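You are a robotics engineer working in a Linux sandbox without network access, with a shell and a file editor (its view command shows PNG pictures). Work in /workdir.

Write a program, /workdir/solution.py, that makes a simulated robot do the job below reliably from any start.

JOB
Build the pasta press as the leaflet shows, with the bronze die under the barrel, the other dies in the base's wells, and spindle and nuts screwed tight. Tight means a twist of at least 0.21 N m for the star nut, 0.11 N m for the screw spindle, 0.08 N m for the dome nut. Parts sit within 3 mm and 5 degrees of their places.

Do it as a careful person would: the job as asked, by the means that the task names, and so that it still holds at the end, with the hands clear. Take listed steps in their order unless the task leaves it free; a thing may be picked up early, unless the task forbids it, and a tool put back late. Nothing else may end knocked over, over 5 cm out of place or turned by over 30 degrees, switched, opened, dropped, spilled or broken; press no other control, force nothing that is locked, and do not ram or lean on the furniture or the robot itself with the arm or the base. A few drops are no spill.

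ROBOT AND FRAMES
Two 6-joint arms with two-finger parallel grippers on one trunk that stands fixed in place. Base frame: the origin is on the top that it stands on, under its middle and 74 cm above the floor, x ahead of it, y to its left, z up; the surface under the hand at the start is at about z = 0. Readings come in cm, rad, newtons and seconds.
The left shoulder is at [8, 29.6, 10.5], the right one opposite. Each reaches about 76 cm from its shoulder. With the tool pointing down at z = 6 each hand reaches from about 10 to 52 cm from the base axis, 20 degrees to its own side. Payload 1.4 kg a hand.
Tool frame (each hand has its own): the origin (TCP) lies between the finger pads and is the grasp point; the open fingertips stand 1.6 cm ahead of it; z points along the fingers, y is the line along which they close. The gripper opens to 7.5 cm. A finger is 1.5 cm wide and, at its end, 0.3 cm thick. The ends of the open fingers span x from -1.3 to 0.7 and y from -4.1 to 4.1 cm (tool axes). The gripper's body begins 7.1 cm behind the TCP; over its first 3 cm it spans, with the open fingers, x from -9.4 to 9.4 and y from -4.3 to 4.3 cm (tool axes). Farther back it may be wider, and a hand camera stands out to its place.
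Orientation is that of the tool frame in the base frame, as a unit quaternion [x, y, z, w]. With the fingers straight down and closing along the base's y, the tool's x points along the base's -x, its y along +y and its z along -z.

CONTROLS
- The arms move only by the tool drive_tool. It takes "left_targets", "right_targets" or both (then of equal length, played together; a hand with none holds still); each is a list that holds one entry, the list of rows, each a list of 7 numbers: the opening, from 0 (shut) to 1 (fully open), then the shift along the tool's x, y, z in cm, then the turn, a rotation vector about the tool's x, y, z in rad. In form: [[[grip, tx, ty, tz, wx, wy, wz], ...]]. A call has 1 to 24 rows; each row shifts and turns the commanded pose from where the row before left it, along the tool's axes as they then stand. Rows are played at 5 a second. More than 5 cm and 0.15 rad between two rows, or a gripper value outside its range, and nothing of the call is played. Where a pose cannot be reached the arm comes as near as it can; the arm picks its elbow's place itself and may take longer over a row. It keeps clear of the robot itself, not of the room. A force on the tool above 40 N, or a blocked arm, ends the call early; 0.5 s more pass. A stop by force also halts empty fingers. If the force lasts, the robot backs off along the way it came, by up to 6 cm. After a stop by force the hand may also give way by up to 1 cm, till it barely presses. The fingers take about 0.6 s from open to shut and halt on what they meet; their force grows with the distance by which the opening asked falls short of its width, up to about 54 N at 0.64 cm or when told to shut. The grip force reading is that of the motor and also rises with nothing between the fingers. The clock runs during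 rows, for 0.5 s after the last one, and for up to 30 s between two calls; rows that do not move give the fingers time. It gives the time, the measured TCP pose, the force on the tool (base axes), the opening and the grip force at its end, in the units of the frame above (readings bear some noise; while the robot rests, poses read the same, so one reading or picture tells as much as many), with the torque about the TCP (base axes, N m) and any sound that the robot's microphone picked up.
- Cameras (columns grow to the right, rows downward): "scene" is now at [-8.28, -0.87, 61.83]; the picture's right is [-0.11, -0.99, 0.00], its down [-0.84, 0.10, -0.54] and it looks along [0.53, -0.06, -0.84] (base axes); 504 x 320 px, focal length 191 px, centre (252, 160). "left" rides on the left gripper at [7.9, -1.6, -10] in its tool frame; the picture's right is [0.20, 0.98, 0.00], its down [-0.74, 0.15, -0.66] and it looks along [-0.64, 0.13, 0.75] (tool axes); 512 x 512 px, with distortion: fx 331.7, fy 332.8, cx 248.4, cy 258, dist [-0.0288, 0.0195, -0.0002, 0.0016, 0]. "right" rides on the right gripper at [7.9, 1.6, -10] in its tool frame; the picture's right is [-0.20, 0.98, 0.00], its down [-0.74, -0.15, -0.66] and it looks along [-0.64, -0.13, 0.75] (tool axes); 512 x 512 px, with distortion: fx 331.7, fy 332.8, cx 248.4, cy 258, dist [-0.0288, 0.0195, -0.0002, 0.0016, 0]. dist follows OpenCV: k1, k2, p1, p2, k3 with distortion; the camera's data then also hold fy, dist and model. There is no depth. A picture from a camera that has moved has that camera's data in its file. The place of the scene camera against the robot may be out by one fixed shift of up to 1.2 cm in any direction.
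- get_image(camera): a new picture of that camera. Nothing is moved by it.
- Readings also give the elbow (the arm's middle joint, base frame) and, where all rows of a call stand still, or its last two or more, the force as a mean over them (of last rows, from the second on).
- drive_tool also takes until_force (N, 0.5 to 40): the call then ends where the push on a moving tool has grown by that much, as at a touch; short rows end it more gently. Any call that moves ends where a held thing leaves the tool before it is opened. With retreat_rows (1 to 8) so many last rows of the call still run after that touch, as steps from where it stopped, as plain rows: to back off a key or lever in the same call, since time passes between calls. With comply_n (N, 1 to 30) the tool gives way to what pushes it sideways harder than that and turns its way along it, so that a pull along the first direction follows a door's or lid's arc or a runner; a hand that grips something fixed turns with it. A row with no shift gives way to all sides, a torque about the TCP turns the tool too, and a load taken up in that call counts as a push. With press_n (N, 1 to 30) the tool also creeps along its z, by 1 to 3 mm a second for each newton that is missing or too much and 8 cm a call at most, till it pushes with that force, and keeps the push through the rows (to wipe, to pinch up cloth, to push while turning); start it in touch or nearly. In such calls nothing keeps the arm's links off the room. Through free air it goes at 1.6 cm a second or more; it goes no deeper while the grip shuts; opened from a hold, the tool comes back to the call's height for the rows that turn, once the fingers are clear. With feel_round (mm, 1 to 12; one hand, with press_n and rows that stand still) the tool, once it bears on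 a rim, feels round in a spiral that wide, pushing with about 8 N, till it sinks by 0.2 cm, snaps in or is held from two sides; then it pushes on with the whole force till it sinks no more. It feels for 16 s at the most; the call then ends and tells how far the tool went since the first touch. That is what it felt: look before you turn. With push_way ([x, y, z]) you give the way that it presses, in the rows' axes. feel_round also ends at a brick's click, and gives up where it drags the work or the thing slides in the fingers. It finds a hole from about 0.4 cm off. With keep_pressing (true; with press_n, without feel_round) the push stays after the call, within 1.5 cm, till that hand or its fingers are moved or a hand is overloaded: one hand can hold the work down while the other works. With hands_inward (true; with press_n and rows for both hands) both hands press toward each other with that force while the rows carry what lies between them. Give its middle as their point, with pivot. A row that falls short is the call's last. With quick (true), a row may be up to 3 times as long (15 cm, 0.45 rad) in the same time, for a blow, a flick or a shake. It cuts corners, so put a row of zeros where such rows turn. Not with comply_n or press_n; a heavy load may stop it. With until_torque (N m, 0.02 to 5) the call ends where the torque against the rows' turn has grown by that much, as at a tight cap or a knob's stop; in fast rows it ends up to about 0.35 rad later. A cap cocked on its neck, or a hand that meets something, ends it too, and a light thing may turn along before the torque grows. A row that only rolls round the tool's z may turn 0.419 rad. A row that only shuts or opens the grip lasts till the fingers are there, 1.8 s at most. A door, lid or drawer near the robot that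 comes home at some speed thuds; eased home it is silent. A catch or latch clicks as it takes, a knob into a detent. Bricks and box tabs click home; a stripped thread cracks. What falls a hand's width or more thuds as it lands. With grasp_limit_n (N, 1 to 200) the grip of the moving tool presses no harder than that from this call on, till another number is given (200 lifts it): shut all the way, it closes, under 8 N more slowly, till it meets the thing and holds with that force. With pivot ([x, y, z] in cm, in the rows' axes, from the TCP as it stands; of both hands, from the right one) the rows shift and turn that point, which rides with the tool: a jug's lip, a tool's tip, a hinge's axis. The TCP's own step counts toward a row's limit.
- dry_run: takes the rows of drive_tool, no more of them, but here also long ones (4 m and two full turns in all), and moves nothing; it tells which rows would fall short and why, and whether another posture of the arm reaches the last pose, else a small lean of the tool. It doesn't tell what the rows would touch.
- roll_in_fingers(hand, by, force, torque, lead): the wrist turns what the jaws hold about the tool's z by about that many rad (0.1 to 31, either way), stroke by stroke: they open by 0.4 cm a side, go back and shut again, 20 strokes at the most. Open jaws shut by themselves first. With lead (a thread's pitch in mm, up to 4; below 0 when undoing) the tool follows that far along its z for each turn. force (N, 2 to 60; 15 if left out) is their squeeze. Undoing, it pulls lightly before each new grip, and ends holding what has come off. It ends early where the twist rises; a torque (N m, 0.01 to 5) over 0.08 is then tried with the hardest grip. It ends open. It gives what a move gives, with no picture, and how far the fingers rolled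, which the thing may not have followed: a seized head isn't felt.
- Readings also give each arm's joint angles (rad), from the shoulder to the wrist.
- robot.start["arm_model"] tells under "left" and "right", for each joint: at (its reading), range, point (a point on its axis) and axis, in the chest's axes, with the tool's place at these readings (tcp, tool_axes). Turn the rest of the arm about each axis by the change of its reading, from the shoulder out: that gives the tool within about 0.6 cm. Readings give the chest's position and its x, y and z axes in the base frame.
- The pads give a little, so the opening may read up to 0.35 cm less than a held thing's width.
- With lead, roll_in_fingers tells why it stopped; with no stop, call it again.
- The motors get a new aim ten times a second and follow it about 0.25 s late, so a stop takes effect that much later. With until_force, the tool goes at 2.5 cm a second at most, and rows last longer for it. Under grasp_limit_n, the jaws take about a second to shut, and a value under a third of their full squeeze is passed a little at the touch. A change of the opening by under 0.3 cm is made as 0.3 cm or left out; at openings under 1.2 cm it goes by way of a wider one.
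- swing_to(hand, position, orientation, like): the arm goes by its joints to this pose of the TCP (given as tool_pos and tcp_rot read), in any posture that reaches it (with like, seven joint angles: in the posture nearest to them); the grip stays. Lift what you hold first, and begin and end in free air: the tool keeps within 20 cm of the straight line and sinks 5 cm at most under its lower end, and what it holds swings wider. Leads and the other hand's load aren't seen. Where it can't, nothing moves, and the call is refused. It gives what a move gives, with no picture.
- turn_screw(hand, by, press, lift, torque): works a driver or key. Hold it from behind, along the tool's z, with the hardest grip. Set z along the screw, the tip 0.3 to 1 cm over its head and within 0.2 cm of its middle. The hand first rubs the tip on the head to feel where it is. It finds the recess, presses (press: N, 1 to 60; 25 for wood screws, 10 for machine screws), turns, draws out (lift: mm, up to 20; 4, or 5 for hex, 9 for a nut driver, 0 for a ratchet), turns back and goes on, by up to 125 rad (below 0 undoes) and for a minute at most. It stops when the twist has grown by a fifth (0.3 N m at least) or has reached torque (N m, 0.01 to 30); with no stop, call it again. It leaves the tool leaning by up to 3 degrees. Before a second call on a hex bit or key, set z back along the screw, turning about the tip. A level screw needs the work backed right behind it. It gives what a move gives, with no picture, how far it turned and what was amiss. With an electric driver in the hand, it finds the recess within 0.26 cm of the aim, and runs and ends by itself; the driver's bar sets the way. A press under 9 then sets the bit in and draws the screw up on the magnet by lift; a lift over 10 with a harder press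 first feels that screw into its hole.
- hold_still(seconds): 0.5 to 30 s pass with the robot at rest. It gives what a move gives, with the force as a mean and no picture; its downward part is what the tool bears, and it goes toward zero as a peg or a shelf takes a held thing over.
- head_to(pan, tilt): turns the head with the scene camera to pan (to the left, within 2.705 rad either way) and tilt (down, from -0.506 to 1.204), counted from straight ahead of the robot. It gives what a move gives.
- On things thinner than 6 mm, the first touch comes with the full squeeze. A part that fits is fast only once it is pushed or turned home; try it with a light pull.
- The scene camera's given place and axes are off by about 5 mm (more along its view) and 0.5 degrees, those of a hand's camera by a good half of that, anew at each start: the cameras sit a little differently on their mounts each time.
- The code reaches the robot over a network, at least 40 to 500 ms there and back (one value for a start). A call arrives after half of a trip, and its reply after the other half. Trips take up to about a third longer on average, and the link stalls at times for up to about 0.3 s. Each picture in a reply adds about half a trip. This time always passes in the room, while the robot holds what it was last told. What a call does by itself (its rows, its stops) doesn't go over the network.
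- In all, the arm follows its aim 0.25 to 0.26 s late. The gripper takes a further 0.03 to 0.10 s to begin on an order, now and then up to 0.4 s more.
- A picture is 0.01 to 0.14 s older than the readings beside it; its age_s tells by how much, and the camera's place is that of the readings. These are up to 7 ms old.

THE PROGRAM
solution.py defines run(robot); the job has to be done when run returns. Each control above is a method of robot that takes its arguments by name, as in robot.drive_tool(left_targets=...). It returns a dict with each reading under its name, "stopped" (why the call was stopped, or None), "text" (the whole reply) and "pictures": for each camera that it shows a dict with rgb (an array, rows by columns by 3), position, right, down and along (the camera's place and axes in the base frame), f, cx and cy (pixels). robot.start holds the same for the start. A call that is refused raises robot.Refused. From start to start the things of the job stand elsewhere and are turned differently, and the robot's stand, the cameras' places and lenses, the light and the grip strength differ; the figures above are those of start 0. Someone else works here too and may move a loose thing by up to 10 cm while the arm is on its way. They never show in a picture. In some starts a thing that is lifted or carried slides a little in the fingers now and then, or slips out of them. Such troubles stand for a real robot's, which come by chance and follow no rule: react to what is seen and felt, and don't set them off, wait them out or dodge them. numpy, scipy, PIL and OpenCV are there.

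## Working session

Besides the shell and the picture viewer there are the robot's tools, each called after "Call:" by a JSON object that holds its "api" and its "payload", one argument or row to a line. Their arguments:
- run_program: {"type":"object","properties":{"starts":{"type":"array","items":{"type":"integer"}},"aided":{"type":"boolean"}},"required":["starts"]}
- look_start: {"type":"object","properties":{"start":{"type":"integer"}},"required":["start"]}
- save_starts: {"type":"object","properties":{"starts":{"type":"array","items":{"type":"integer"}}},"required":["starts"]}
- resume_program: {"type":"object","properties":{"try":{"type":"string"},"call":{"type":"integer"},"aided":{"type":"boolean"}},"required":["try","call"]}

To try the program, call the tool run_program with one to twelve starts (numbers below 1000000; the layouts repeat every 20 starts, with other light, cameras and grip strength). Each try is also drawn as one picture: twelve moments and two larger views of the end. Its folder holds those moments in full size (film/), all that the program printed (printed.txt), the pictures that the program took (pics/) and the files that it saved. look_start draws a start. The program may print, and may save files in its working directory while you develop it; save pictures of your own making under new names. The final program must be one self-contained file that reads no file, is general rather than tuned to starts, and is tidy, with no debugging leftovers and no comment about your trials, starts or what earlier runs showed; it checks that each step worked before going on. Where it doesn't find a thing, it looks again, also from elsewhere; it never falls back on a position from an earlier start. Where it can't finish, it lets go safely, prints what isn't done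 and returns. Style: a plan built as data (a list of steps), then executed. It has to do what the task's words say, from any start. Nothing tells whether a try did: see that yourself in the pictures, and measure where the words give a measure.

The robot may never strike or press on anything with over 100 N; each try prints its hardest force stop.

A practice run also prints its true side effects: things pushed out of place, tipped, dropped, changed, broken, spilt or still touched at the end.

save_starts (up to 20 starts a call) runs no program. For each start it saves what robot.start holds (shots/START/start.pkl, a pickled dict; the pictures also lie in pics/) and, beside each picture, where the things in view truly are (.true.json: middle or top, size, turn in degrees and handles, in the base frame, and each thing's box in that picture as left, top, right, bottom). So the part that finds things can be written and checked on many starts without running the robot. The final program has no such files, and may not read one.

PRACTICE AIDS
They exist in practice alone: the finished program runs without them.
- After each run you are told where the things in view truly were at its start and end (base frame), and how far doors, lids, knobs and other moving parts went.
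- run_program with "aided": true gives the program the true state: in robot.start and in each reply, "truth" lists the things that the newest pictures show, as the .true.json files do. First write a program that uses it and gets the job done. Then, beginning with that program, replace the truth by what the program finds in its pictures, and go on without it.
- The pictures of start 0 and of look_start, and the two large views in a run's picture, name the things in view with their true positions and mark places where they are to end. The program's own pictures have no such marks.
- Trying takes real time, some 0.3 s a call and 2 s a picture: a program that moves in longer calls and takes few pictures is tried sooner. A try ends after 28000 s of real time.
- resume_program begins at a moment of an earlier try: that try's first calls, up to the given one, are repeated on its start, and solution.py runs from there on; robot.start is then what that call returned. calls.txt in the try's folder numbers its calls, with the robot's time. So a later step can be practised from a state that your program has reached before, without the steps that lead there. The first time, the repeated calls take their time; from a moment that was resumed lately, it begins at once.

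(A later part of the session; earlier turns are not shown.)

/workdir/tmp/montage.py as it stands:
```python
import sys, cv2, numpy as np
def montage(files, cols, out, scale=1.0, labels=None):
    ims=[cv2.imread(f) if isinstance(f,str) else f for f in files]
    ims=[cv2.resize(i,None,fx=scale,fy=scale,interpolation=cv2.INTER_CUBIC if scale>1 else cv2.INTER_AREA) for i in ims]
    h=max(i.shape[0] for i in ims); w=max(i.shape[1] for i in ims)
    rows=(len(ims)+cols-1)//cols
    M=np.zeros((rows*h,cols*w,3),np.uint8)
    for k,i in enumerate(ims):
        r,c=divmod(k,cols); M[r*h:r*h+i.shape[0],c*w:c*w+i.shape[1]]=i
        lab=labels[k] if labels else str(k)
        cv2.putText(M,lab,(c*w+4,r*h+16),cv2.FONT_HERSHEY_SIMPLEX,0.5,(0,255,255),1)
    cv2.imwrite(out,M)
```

View /workdir/tmp/m0.png

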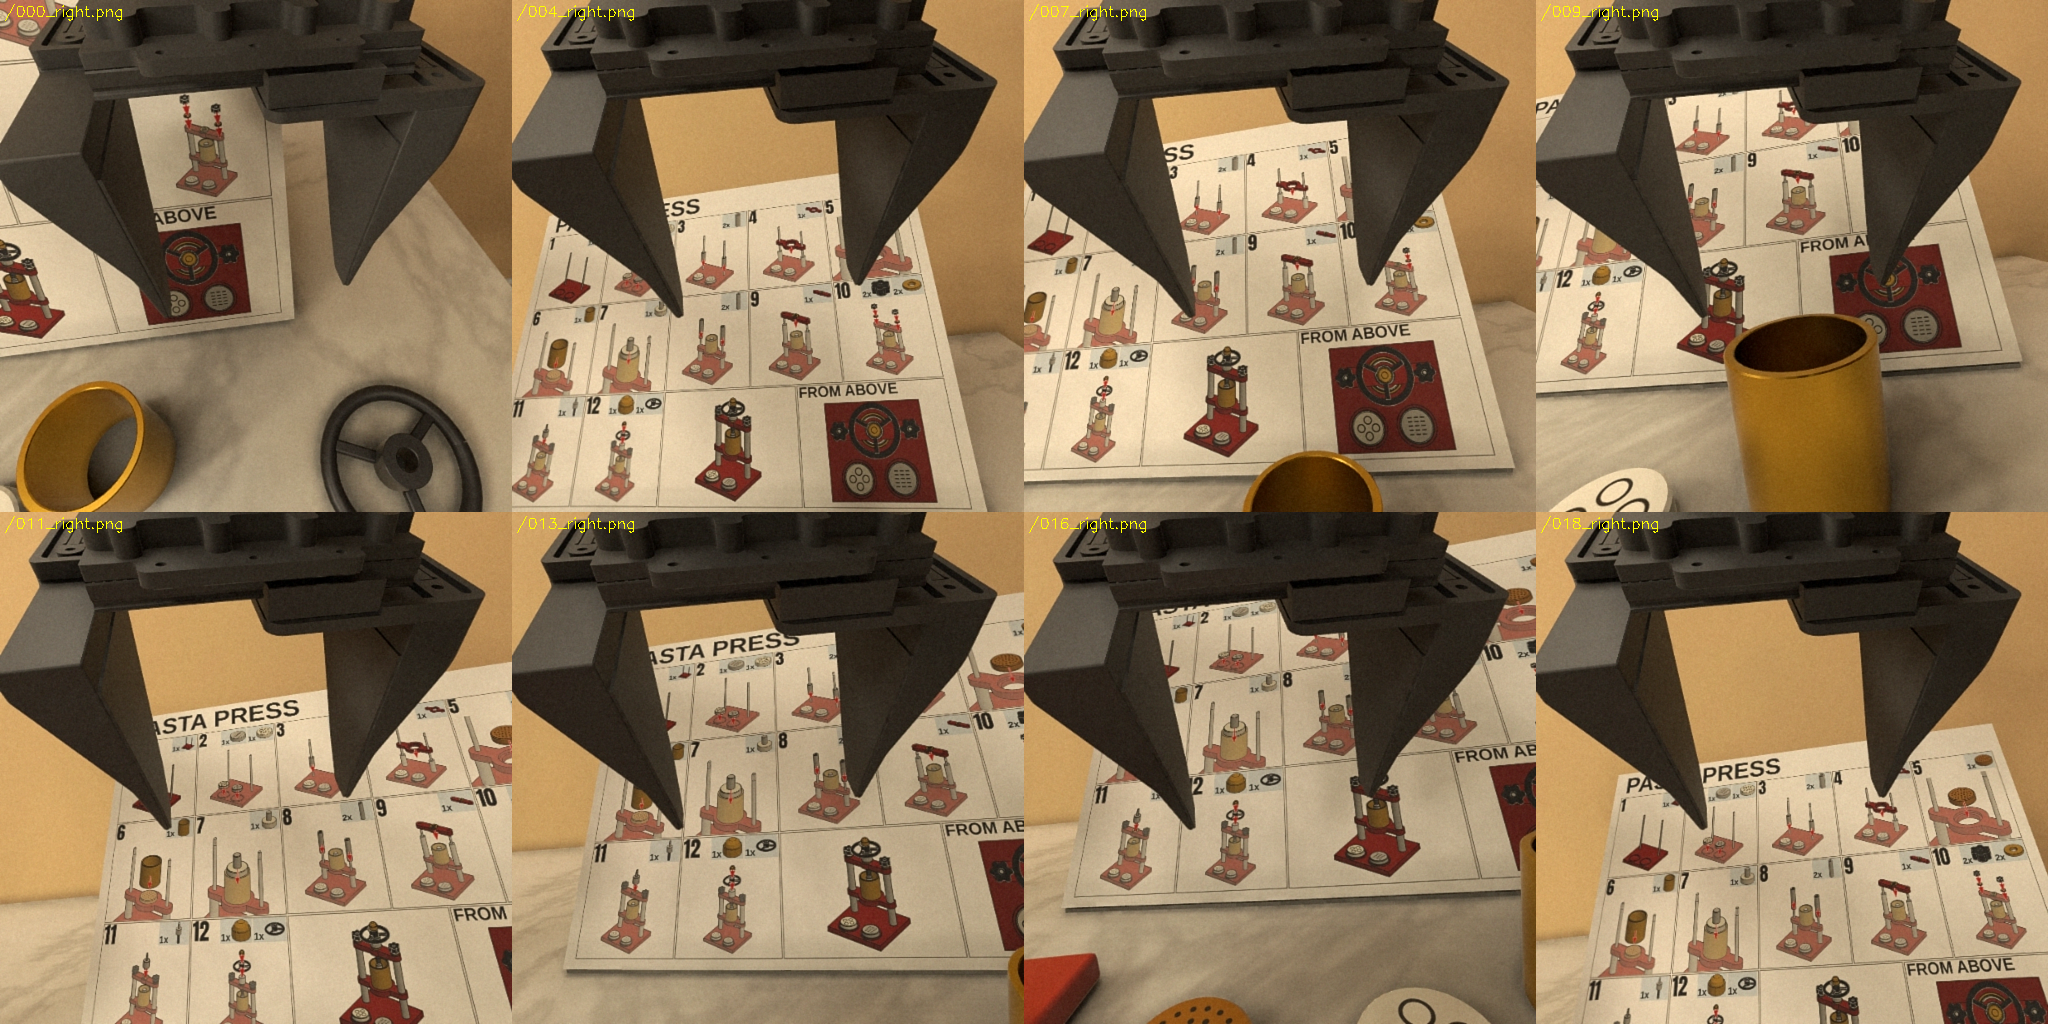

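View /workdir/runs/003_start1/film.png

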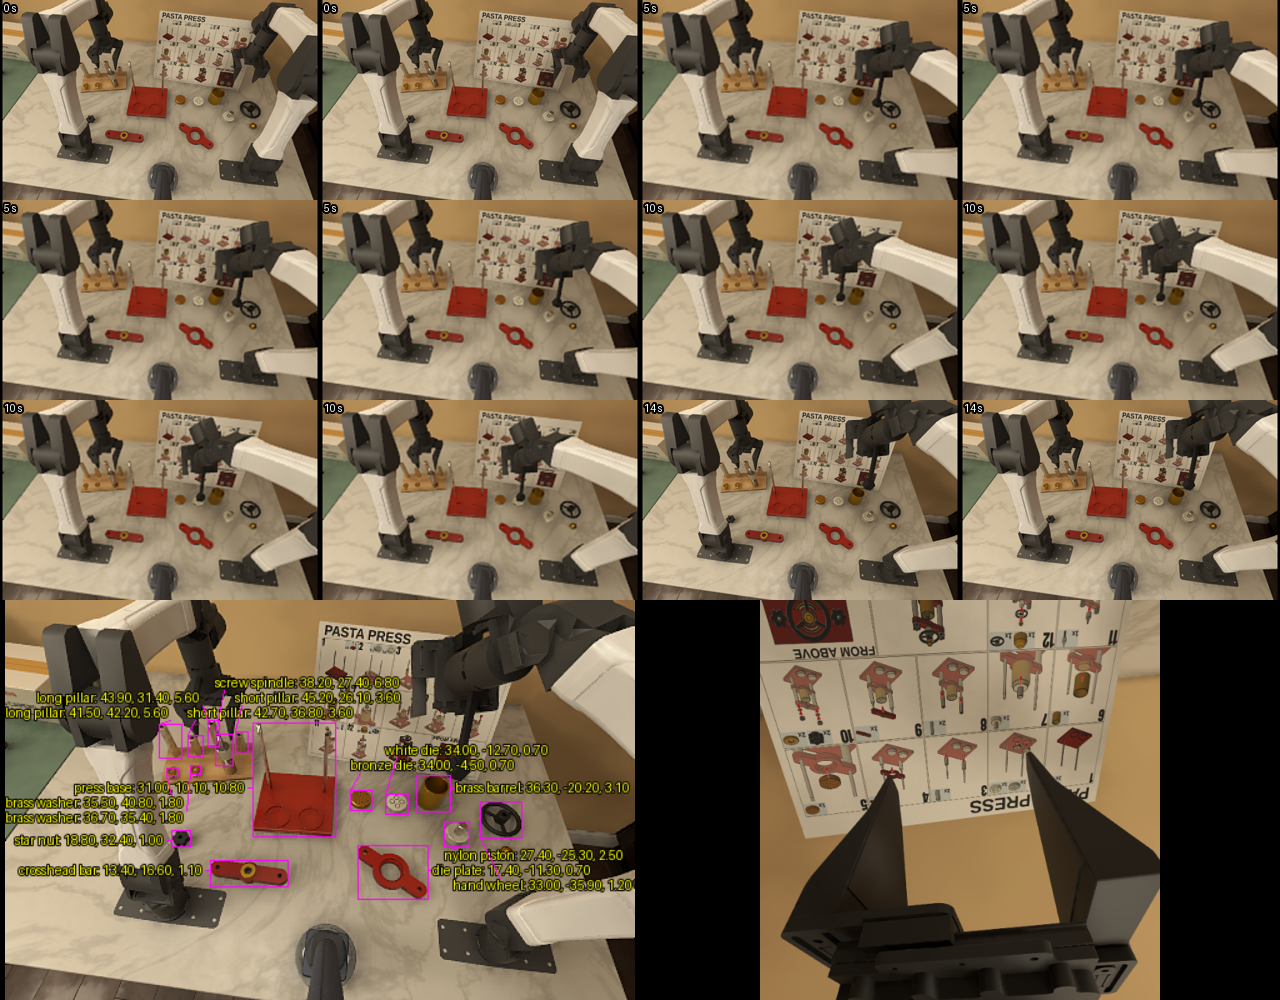

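```bash
cd /workdir; python3 -c "
import sys,glob; sys.path.insert(0,'tmp')
from montage import *
a=cv2.imread('runs/003_start1/pics/018_right.png')[::-1,::-1][200:,50:].copy()
b=cv2.imread('runs/003_start1/pics/007_right.png')[::-1,::-1][200:,0:].copy()
montage([a,b],1,'tmp/m0.png',scale=3)
"
```

```text
(no output)
```

View /workdir/tmp/m0.png

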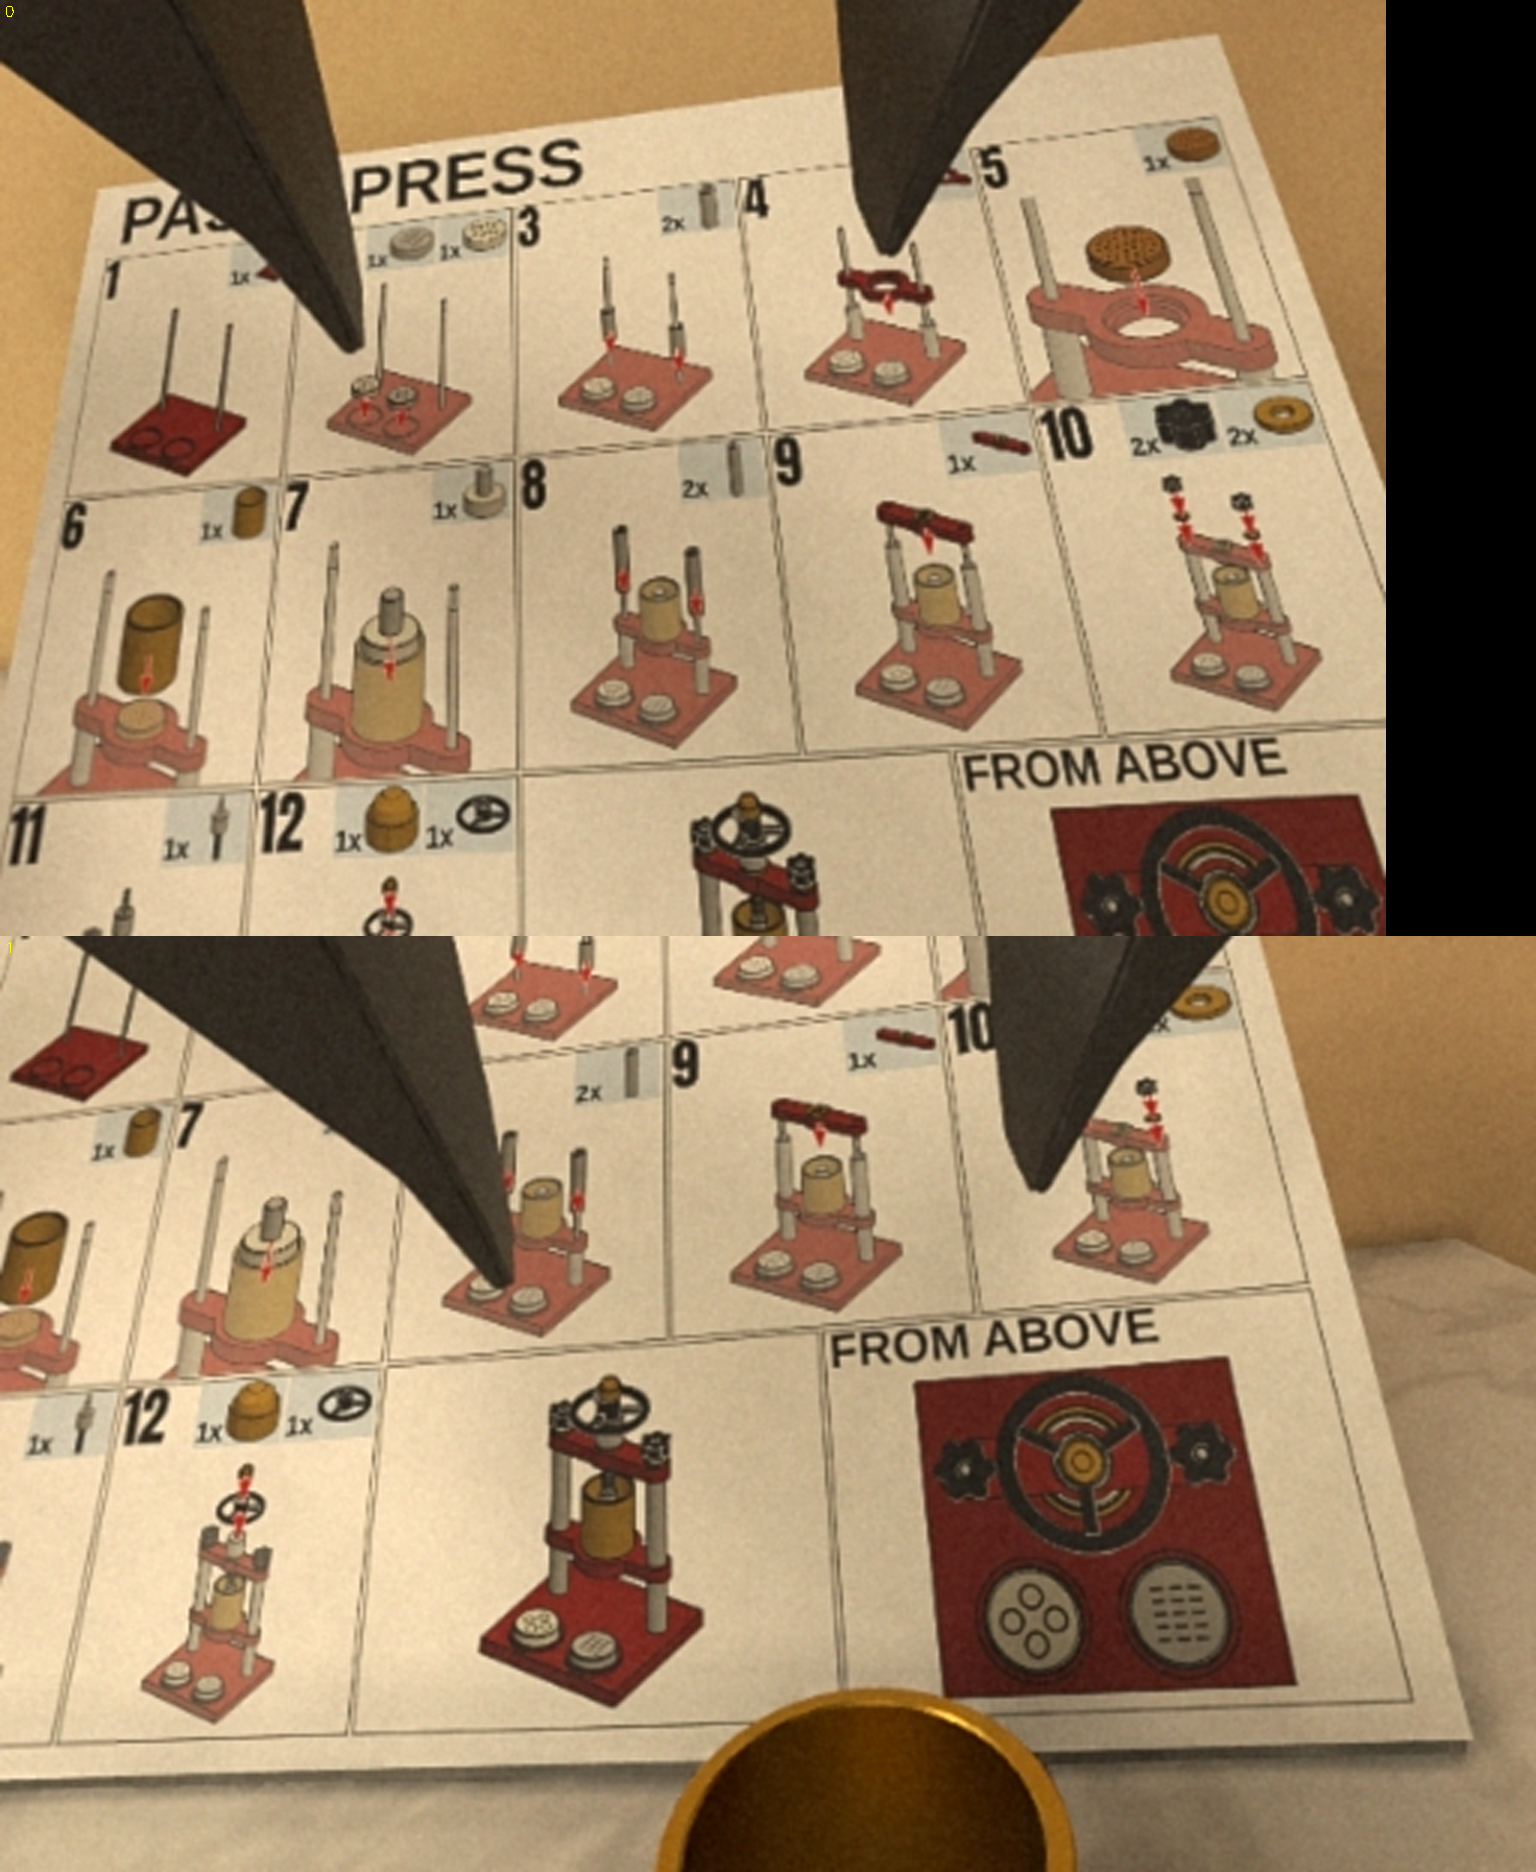

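```bash
cd /workdir; mkdir -p dev
cat > dev/kin0.py <<'E'
import numpy as np, pickle
from scipy.spatial.transform import Rotation as Rot
for s in (0,3,8):
  d=pickle.load(open(f'shots/{s}/start.pkl','rb'))
  for h in ('left','right'):
    m=d['arm_model'][h]
    idx=[0,1,3,4,5,6]
    q=np.array(m['at'])[idx]; P=np.array(m['point'])[idx]; A=np.array(m['axis'])[idx]
    A/=np.linalg.norm(A,axis=1)[:,None]
    q0=np.array([0,0,np.pi/2,np.pi/2,np.pi/2,0])
    R=np.eye(3);t=np.zeros(3); out=[]
    for i in range(6):
        out.append((np.round(R@P[i]+t,2),np.round(R@A[i],3)))
        Ri=Rot.from_rotvec(A[i]*(q0[i]-q[i])).as_matrix()
        t=R@(P[i]-Ri@P[i])+t; R=R@Ri
    print(h); 
    for o in out: print('  ',*o)
    print('  tcp',np.round(R@np.array(m['tcp'])+t,2), np.round(R@np.array(m['tool_axes']).T,3).tolist())
E
python3 dev/kin0.py; pip list 2>/dev/null | head -50; which gcc g++ cc
```

```text
left
   [ 6.   30.   -4.09] [ 0.  0. -1.]
   [ 8. 30. -0.] [-0.  1.  0.]
   [ 8.  30.  26.4] [-0.  1.  0.]
   [32.5 30.  32.4] [-0.  1.  0.]
   [36.44 30.   25.  ] [1. 0. 0.]
   [32.5  30.   21.47] [0. 0. 1.]
  tcp [28.09 30.    8.37] [[-1.0, -0.0, -0.0], [-0.0, 1.0, -0.0], [-0.0, 0.0, -1.0]]
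right
   [  6.   -30.    -4.09] [0. 0. 1.]
   [  8. -30.  -0.] [0. 1. 0.]
   [  8.  -30.   26.4] [0. 1. 0.]
   [ 32.5  -30.    32.41] [ 0.  1. -0.]
   [ 36.45 -30.01  25.  ] [-1.  0. -0.]
   [ 32.5  -30.    21.48] [ 0.  0. -1.]
  tcp [ 28.1  -30.     8.37] [[-1.0, 0.0, 0.0], [0.0, 1.0, 0.0], [-0.0, 0.0, -1.0]]
left
   [ 6.   30.   -4.09] [ 0.  0. -1.]
   [ 8. 30.  0.] [-0.  1.  0.]
   [ 8.   29.99 26.41] [-0.  1. -0.]
   [32.5 30.  32.4] [-0.  1. -0.]
   [36.45 30.   25.  ] [ 1.  0. -0.]
   [32.5  30.01 21.47] [ 0. -0.  1.]
  tcp [28.09 30.01  8.37] [[-1.0, -0.0, -0.0], [-0.0, 1.0, 0.0], [0.0, 0.0, -1.0]]
right
   [  6.   -30.    -4.09] [0. 0. 1.]
   [  8. -30.   0.] [0. 1. 0.]
   [  8.  -30.   26.4] [ 0.  1. -0.]
   [ 32.5  -30.    32.41] [ 0.  1. -0.]
   [ 36.44 -30.    25.  ] [-1.  0. -0.]
   [ 32.5  -30.    21.48] [-0.  0. -1.]
  tcp [ 28.1  -30.01   8.38] [[-1.0, 0.0, -0.0], [0.0, 1.0, 0.0], [0.0, -0.0, -1.0]]
left
   [ 6.   30.   -4.09] [ 0.  0. -1.]
   [ 8. 30.  0.] [-0.  1.  0.]
   [ 8.  30.  26.4] [-0.  1. -0.]
   [32.5  29.99 32.39] [-0.  1. -0.]
   [36.45 30.   25.  ] [ 1.  0. -0.]
   [32.5  30.   21.47] [ 0. -0.  1.]
  tcp [28.1  30.    8.37] [[-1.0, 0.0, -0.0], [0.0, 1.0, 0.0], [0.0, 0.0, -1.0]]
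right
   [  6.   -30.    -4.09] [0. 0. 1.]
   [  8. -30.   0.] [0. 1. 0.]
   [  8.   -29.99  26.4 ] [0. 1. 0.]
   [ 32.49 -30.    32.4 ] [0. 1. 0.]
   [ 36.45 -30.01  25.01] [-1.  0.  0.]
   [ 32.5  -30.    21.47] [-0. -0. -1.]
  tcp [ 28.1  -30.     8.37] [[-1.0, 0.0, -0.0], [0.0, 1.0, -0.0], [-0.0, 0.0, -1.0]]which: no gcc in (/usr/local/sbin:/usr/local/bin:/usr/sbin:/usr/bin:/sbin:/bin)
which: no g++ in (/usr/local/sbin:/usr/local/bin:/usr/sbin:/usr/bin:/sbin:/bin)
which: no cc in (/usr/local/sbin:/usr/local/bin:/usr/sbin:/usr/bin:/sbin:/bin)
```

```bash
cd /workdir; cat > dev/kin.py <<'E'
import numpy as np
from scipy.spatial.transform import Rotation as Rot
SIDE = {'left': -1.0, 'right': 1.0}
LO = np.array([-2.583, -1.536, 0.035, -1.536, 0.035, -2.059])
HI = np.array([3.019, 2.059, 3.054, 1.536, 3.107, 2.059])
DOWN = np.diag([-1.0, 1.0, -1.0])
def rx(a): c, s = np.cos(a), np.sin(a); return np.array([[1, 0, 0], [0, c, -s], [0, s, c]])
def ry(a): c, s = np.cos(a), np.sin(a); return np.array([[c, 0, s], [0, 1, 0], [-s, 0, c]])
def rz(a): c, s = np.cos(a), np.sin(a); return np.array([[c, -s, 0], [s, c, 0], [0, 0, 1]])
def pose(R, p):
    T = np.eye(4); T[:3, :3] = R; T[:3, 3] = p; return T
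def inv(T): return pose(T[:3, :3].T, -T[:3, :3].T @ T[:3, 3])
def tool(p, az, tilt):
    return pose(rz(np.radians(az)) @ ry(-np.radians(tilt)) @ DOWN, p)
def chain(h, q):
    s = SIDE[h]
    R1 = rz(s * q[0]); p1 = np.array([6, -30 * s, 10.5]); p2 = p1 + 2 * R1[:, 0]
    R2 = R1 @ ry(q[1]); p3 = p2 + 26.4 * R2[:, 2]
    R3 = R1 @ ry(q[1] + q[2] - np.pi / 2); p4 = p3 + R3 @ [24.5, 0, 6]
    R4 = R1 @ ry(q[1] + q[2] + q[3] - np.pi); p5 = p4 - 7.4 * R4[:, 2]
    R = R4 @ rx(-s * (q[4] - np.pi / 2)) @ rz(-s * q[5]) @ DOWN
    T = pose(R, p5 + R @ [4.4, 0, 16.63])
    axes = np.array([[0, 0, s], R1[:, 1], R1[:, 1], R1[:, 1], -s * R4[:, 0], s * R[:, 2]])
    return T, np.array([p1, p2, p3, p4, p5, p5]), axes
def fk(h, q): return chain(h, q)[0]
def ik(h, T):
    s = SIDE[h]; R = T[:3, :3]
    p5 = T[:3, 3] - R @ [4.4, 0, 16.63] - [6, -30 * s, 10.5]
    a1 = np.arctan2(p5[1], p5[0])
    M = rz(-a1) @ R @ DOWN
    pitch = np.arctan2(M[0, 2], M[2, 2]); a5 = np.arcsin(np.clip(M[1, 2], -1, 1)); a6 = -np.arctan2(M[1, 0], M[1, 1])
    r = np.hypot(p5[0], p5[1]) - 2 + 7.4 * np.sin(pitch); z = p5[2] + 7.4 * np.cos(pitch)
    L1, L2 = 26.4, np.hypot(24.5, 6)
    c = (r * r + z * z - L1 * L1 - L2 * L2) / (2 * L1 * L2)
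    if abs(c) > 1: return None
    e = np.arccos(c)
    q2 = np.arctan2(r, z) - np.arctan2(L2 * np.sin(e), L1 + L2 * c); q3 = e + np.arctan2(6, 24.5)
    return np.array([s * a1, q2, q3, pitch + np.pi - q2 - q3, s * a5 + np.pi / 2, s * a6])
def margin(q): return -9 if q is None else min((q - LO).min(), (HI - q).min())
def readq(r, h): return np.array(r[h + '_joint angles'])[[0, 1, 3, 4, 5, 6]]
def readT(r, h): return pose(Rot.from_quat(r[h + '_tcp_rot']).as_matrix(), r[h + '_tool_pos'])
E
cat > tmp/t.py <<'E'
import sys,pickle; sys.path.insert(0,'dev')
from kin import *
np.set_printoptions(precision=3,suppress=True,linewidth=200)
d=pickle.load(open('shots/3/start.pkl','rb'))
for h in SIDE:
    q=readq(d,h); print(q, fk(h,q)[:3,3], d[h+'_tool_pos'], ik(h,readT(d,h)))
q=np.array([0.717, -0.01, 2.054, 0.428, 1.934, 0.4]);print(fk('right',q)[:3,3],Rot.from_matrix(fk('right',q)[:3,:3]).as_quat(),ik('right',fk('right',q)), ik('left',fk('left',q)))
for z in (21,24,28,31):
  print('z',z,'feasible azimuth half-range by tilt (cols) and radius')
  for r in (25,30,35,42,48,54):
    row=[]
    for t in (10,20,30,40,50,60,70,80):
        ok=[a for a in range(0,181,5) if margin(ik('right',tool([6+r,-30,z],a,t)))>0.08]
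        row.append(f'{min(ok)}-{max(ok)}' if ok else '-')
    print('  r',r,' '.join(f'{x:>7}' for x in row))
E
python3 tmp/t.py
```

```text
[-1.073  0.393  1.4    1.347  1.578 -1.059] [19.338 62.829 11.335] [19.36, 62.86, 11.36] [-1.073  0.396  1.395  1.35   1.578 -1.059]
[0.01  0.438 1.286 1.426 1.559 0.012] [ 39.72  -29.414  12.608] [39.75, -29.41, 12.63] [0.01  0.439 1.284 1.427 1.559 0.012]
[37.262 -8.46  10.09 ] [-0.088  0.927  0.027  0.364] [ 0.717 -0.01   2.054  0.428  1.934  0.4  ] [ 0.717 -0.01   2.054  0.428  1.934  0.4  ]
z 21 feasible azimuth half-range by tilt (cols) and radius
  r 25       -    0-45    0-55    0-60    0-60    0-55    0-55    0-50
  r 30       -    0-50    0-60    0-65    0-65    0-65    0-60    0-60
  r 35       -    0-40    0-60    0-65    0-65    0-65    0-65    0-65
  r 42       -       -    0-50    0-60    0-65    0-65    0-65    0-65
  r 48       -       -    0-25    0-50    0-60    0-65    0-65    0-70
  r 54       -       -       -    0-15    0-45    0-55    0-60    0-65
z 24 feasible azimuth half-range by tilt (cols) and radius
  r 25       -     0-5    0-40    0-50    0-55    0-55    0-50    0-50
  r 30       -    0-10    0-45    0-55    0-60    0-60    0-60    0-55
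  r 35       -       -    0-45    0-55    0-60    0-60    0-60    0-60
  r 42       -       -    0-30    0-50    0-60    0-65    0-65    0-65
  r 48       -       -       -    0-40    0-55    0-60    0-65    0-65
  r 54       -       -       -       -    0-35    0-50    0-60    0-65
z 28 feasible azimuth half-range by tilt (cols) and radius
  r 25       -       -    0-15    0-35    0-45    0-45    0-50    0-45
  r 30       -       -    0-20    0-40    0-50    0-55    0-55    0-55
  r 35       -       -    0-15    0-45    0-50    0-55    0-60    0-60
  r 42       -       -       -    0-35    0-50    0-60    0-60    0-65
  r 48       -       -       -     0-5    0-40    0-55    0-60    0-65
  r 54       -       -       -       -     0-5    0-40    0-50    0-60
z 31 feasible azimuth half-range by tilt (cols) and radius
  r 25       -       -       -    0-25    0-35    0-45    0-45    0-45
  r 30       -       -       -    0-30    0-45    0-50    0-55    0-55
  r 35       -       -       -    0-30    0-45    0-55    0-55    0-60
  r 42       -       -       -    0-15    0-40    0-55    0-60    0-60
  r 48       -       -       -       -    0-30    0-45    0-55    0-65
  r 54       -       -       -       -       -    0-30    0-45    0-60
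```

```bash
cd /workdir; cat > dev/harness.py <<'E'
import pickle, time
class Logged:
    """records every call, for offline analysis"""
    def __init__(s, robot):
        s._r = robot; s.log = [('start', {}, robot.start, None)]; s.start = robot.start; s.Refused = robot.Refused; s.tag = None; s.t0 = time.time()
    def __getattr__(s, n):
        f = getattr(s._r, n)
        def call(**k):
            r = f(**k); s.log.append((n, k, r, s.tag)); return r
        return call
    def save(s):
        pickle.dump(s.log, open('log.pkl', 'wb')); print('real time', round(time.time() - s.t0), 'calls', len(s.log) - 1)
E
cat > solution.py <<'E'
import sys; sys.path.insert(0,'/workdir/dev')
from kin import *
from harness import Logged
np.set_printoptions(precision=3,suppress=True,linewidth=200)
def rows(A,B,grip,step=2.0,turn=0.08,n=None):
    d=B[:3,3]-A[:3,3]; w=Rot.from_matrix(A[:3,:3].T@B[:3,:3]).as_rotvec()
    n=n or max(1,int(np.ceil(max(np.linalg.norm(d)/step,np.linalg.norm(w)/turn))))
    out=[];R=A[:3,:3]
    for i in range(n):
        out.append([grip]+list(R.T@d/n)+list(w/n)); R=R@Rot.from_rotvec(w/n).as_matrix()
    return [[float(x) for x in r] for r in out]
def run(robot):
    robot=Logged(robot)
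    try: go(robot)
    finally: robot.save()
def go(robot):
    h='right'
    T=tool([30,-25,20],10,45)
    r=robot.swing_to(hand=h,position=list(T[:3,3]),orientation=list(Rot.from_matrix(T[:3,:3]).as_quat()))
    def rep(tag,r,T):
        print(f'{tag:10s} t={r["t"]:5.1f} dq',(readq(r,h)-ik(h,T))*1000,'dp',np.array(r[h+'_tool_pos'])-T[:3,3],'F',r[h+'_force'],r['stopped'])
    rep('swing',r,T)
    def mv(tag,B,**k):
        nonlocal T
        robot.tag=(h,B)
        r=robot.drive_tool(**{h+'_targets':[rows(T,B,1.0,**k)]}); T=B; rep(tag,r,T); return r
    mv('zero',T); mv('zero',T); rep('hold',robot.hold_still(seconds=2),T)
    for ax in range(3):
        for sg in (1,-1):
            for i in range(6):
                B=T.copy(); B[ax,3]+=0.3*sg; mv('xyz'[ax]+'+-'[sg<0],B)
    for ax in range(3):
        for sg in (1,-1):
            B=T.copy(); B[ax,3]+=8*sg; mv('big '+'xyz'[ax]+'+-'[sg<0],B); mv('zero',T)
    for j in range(6):
        for sg in (1,-1):
            for i in range(5):
                q=ik(h,T); q[j]+=sg*(0.008 if j<3 else 0.02); mv('q%d%s'%(j+1,'+-'[sg<0]),fk(h,q))
    robot.get_image(camera='scene')
E
```

```text
(no output)
```

Call:
{"api": "run_program", "payload": {
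  "starts": [1]
}}

```text
start 1: the program ran to its end; ended at 117 s after 113 calls; force stops 0; side effects: none; picture: runs/004_start1/film.png
truly, at the start (base frame, cm): press base middle [31.0, 10.1, 10.8], turned -87.0 degrees; short pillar middle [42.7, 36.8, 3.6], turned -77.0 degrees; long pillar middle [41.5, 42.2, 5.6], turned -77.0 degrees; brass washer middle [35.5, 40.8, 1.8], turned -77.0 degrees; short pillar middle [45.2, 26.1, 3.6], turned -77.0 degrees; long pillar middle [43.9, 31.4, 5.6], turned -77.0 degrees; brass washer middle [36.7, 35.4, 1.8], turned -77.0 degrees; die plate middle [17.4, -11.3, 0.7], turned -121.0 degrees; crosshead bar middle [13.4, 16.6, 1.1], turned -91.0 degrees; bronze die middle [34.0, -4.5, 0.7], turned -110.0 degrees; white die middle [34.0, -12.7, 0.7], turned -85.0 degrees; brass barrel middle [36.3, -20.2, 3.1], turned -91.0 degrees; nylon piston middle [27.4, -25.3, 2.5], turned -108.0 degrees; hand wheel middle [33.0, -35.9, 1.2], turned -86.0 degrees; star nut middle [18.8, 32.4, 1.0], turned -78.0 degrees; screw spindle middle [38.2, 27.4, 6.8], turned -77.0 degrees
truly, at the end (base frame, cm): press base middle [31.0, 10.1, 10.8], turned -87.0 degrees; short pillar middle [42.7, 36.8, 3.6], turned -77.0 degrees; long pillar middle [41.5, 42.2, 5.6], turned -77.0 degrees; brass washer middle [35.5, 40.8, 1.8], turned -77.0 degrees; short pillar middle [45.2, 26.1, 3.6], turned -77.0 degrees; long pillar middle [43.9, 31.4, 5.6], turned -77.0 degrees; brass washer middle [36.7, 35.4, 1.8], turned -77.0 degrees; die plate middle [17.4, -11.3, 0.7], turned -121.0 degrees; crosshead bar middle [13.4, 16.6, 1.1], turned -91.0 degrees; bronze die middle [34.0, -4.5, 0.7], turned -110.0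 degrees; white die middle [34.0, -12.7, 0.7], turned -85.0 degrees; brass barrel middle [36.3, -20.2, 3.1], turned -91.0 degrees; nylon piston middle [27.4, -25.3, 2.5], turned -108.0 degrees; hand wheel middle [33.0, -35.9, 1.2], turned -86.0 degrees; star nut middle [18.8, 32.4, 1.0], turned -78.0 degrees; screw spindle middle [38.2, 27.4, 6.8], turned -77.0 degrees
793  3.177 15.144 25.916  2.499  1.276] dp [-0.66 -0.16 -0.94] F [-1.3, -0.6, -4.3] None
q5+        t= 97.9 dq [  0.793   2.177  13.144  16.916 -13.501   1.276] dp [-0.535  0.136 -0.778] F [-0.3, -0.7, -1.7] None
q5+        t= 98.9 dq [ -0.207   2.177  12.144  16.916 -19.501   1.276] dp [-0.526  0.193 -0.781] F [-0.7, 0.1, -2.1] None
q5+        t= 99.9 dq [ -2.207   3.177  12.144  16.916 -20.501  -0.724] dp [-0.512  0.19  -0.779] F [0.0, -1.3, -1.4] None
q5+        t=100.9 dq [ -2.207   2.177  12.144  16.916 -19.501  -0.724] dp [-0.503  0.178 -0.761] F [-0.3, 0.0, -2.5] None
q5+        t=101.9 dq [ -2.207   2.177  12.144  16.916 -22.501  -0.724] dp [-0.51   0.196 -0.758] F [0.1, -0.2, -2.3] None
q5-        t=102.8 dq [ 0.793  2.177 12.144 16.916  3.499  1.276] dp [-0.453 -0.122 -0.701] F [0.3, -1.2, -1.1] None
q5-        t=103.8 dq [-0.207  2.177 12.144 16.916 14.499 -0.724] dp [-0.422 -0.36  -0.689] F [-1.0, 0.1, -1.8] None
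q5-        t=104.8 dq [-2.207  2.177 12.144 16.916 13.499 -0.724] dp [-0.386 -0.387 -0.671] F [-0.6, 0.6, -1.7] None
q5-        t=105.8 dq [ 0.793  2.177 10.144 16.916 21.499  1.276] dp [-0.365 -0.434 -0.648] F [-1.1, -0.3, -1.3] None
q5-        t=106.8 dq [-2.207  2.177 10.144 15.916 15.499 -0.724] dp [-0.38 -0.4  -0.65] F [-1.1, 0.9, -2.8] None
q6+        t=107.7 dq [ -2.207   2.177  10.144  15.916   9.499 -15.724] dp [-0.365 -0.357 -0.631] F [0.1, 0.1, -1.9] None
q6+        t=108.7 dq [ -0.207   2.177  10.144  15.916   8.499 -14.724] dp [-0.392 -0.284 -0.632] F [-0.5, -0.7, -1.6] None
q6+        t=109.7 dq [ 0.793  2.177 10.144 15.916  8.499 -9.724] dp [-0.38  -0.241 -0.636] F [-0.4, -0.6, -2.0] None
q6+        t=110.7 dq [ 0.793  2.177 10.144 15.916  8.499 -8.724] dp [-0.359 -0.228 -0.63 ] F [-1.1, -0.9, -2.2] None
q6+        t=111.6 dq [ -0.207   2.177  10.144  15.916   6.499 -13.724] dp [-0.339 -0.275 -0.616] F [-0.5, -0.1, -2.3] None
q6-        t=112.6 dq [-0.207  2.177  8.144 15.916  6.499  8.276] dp [-0.349 -0.188 -0.6  ] F [-1.5, -1.0, -2.3] None
q6-        t=113.6 dq [-2.207  2.177  8.144 15.916  6.499 12.276] dp [-0.34  -0.191 -0.596] F [-1.1, 0.1, -2.0] None
q6-        t=114.6 dq [-2.207  2.177  8.144 15.916  6.499 12.276] dp [-0.362 -0.184 -0.582] F [0.1, 0.7, -1.7] None
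q6-        t=115.5 dq [-2.207  2.177  8.144 15.916  6.499 11.276] dp [-0.355 -0.217 -0.561] F [-0.7, 0.4, -2.5] None
q6-        t=116.5 dq [-2.207  2.177  8.144 15.916  6.499 11.276] dp [-0.35 -0.19 -0.55] F [-1.2, 0.7, -2.4] None
real time 236 calls 113
```

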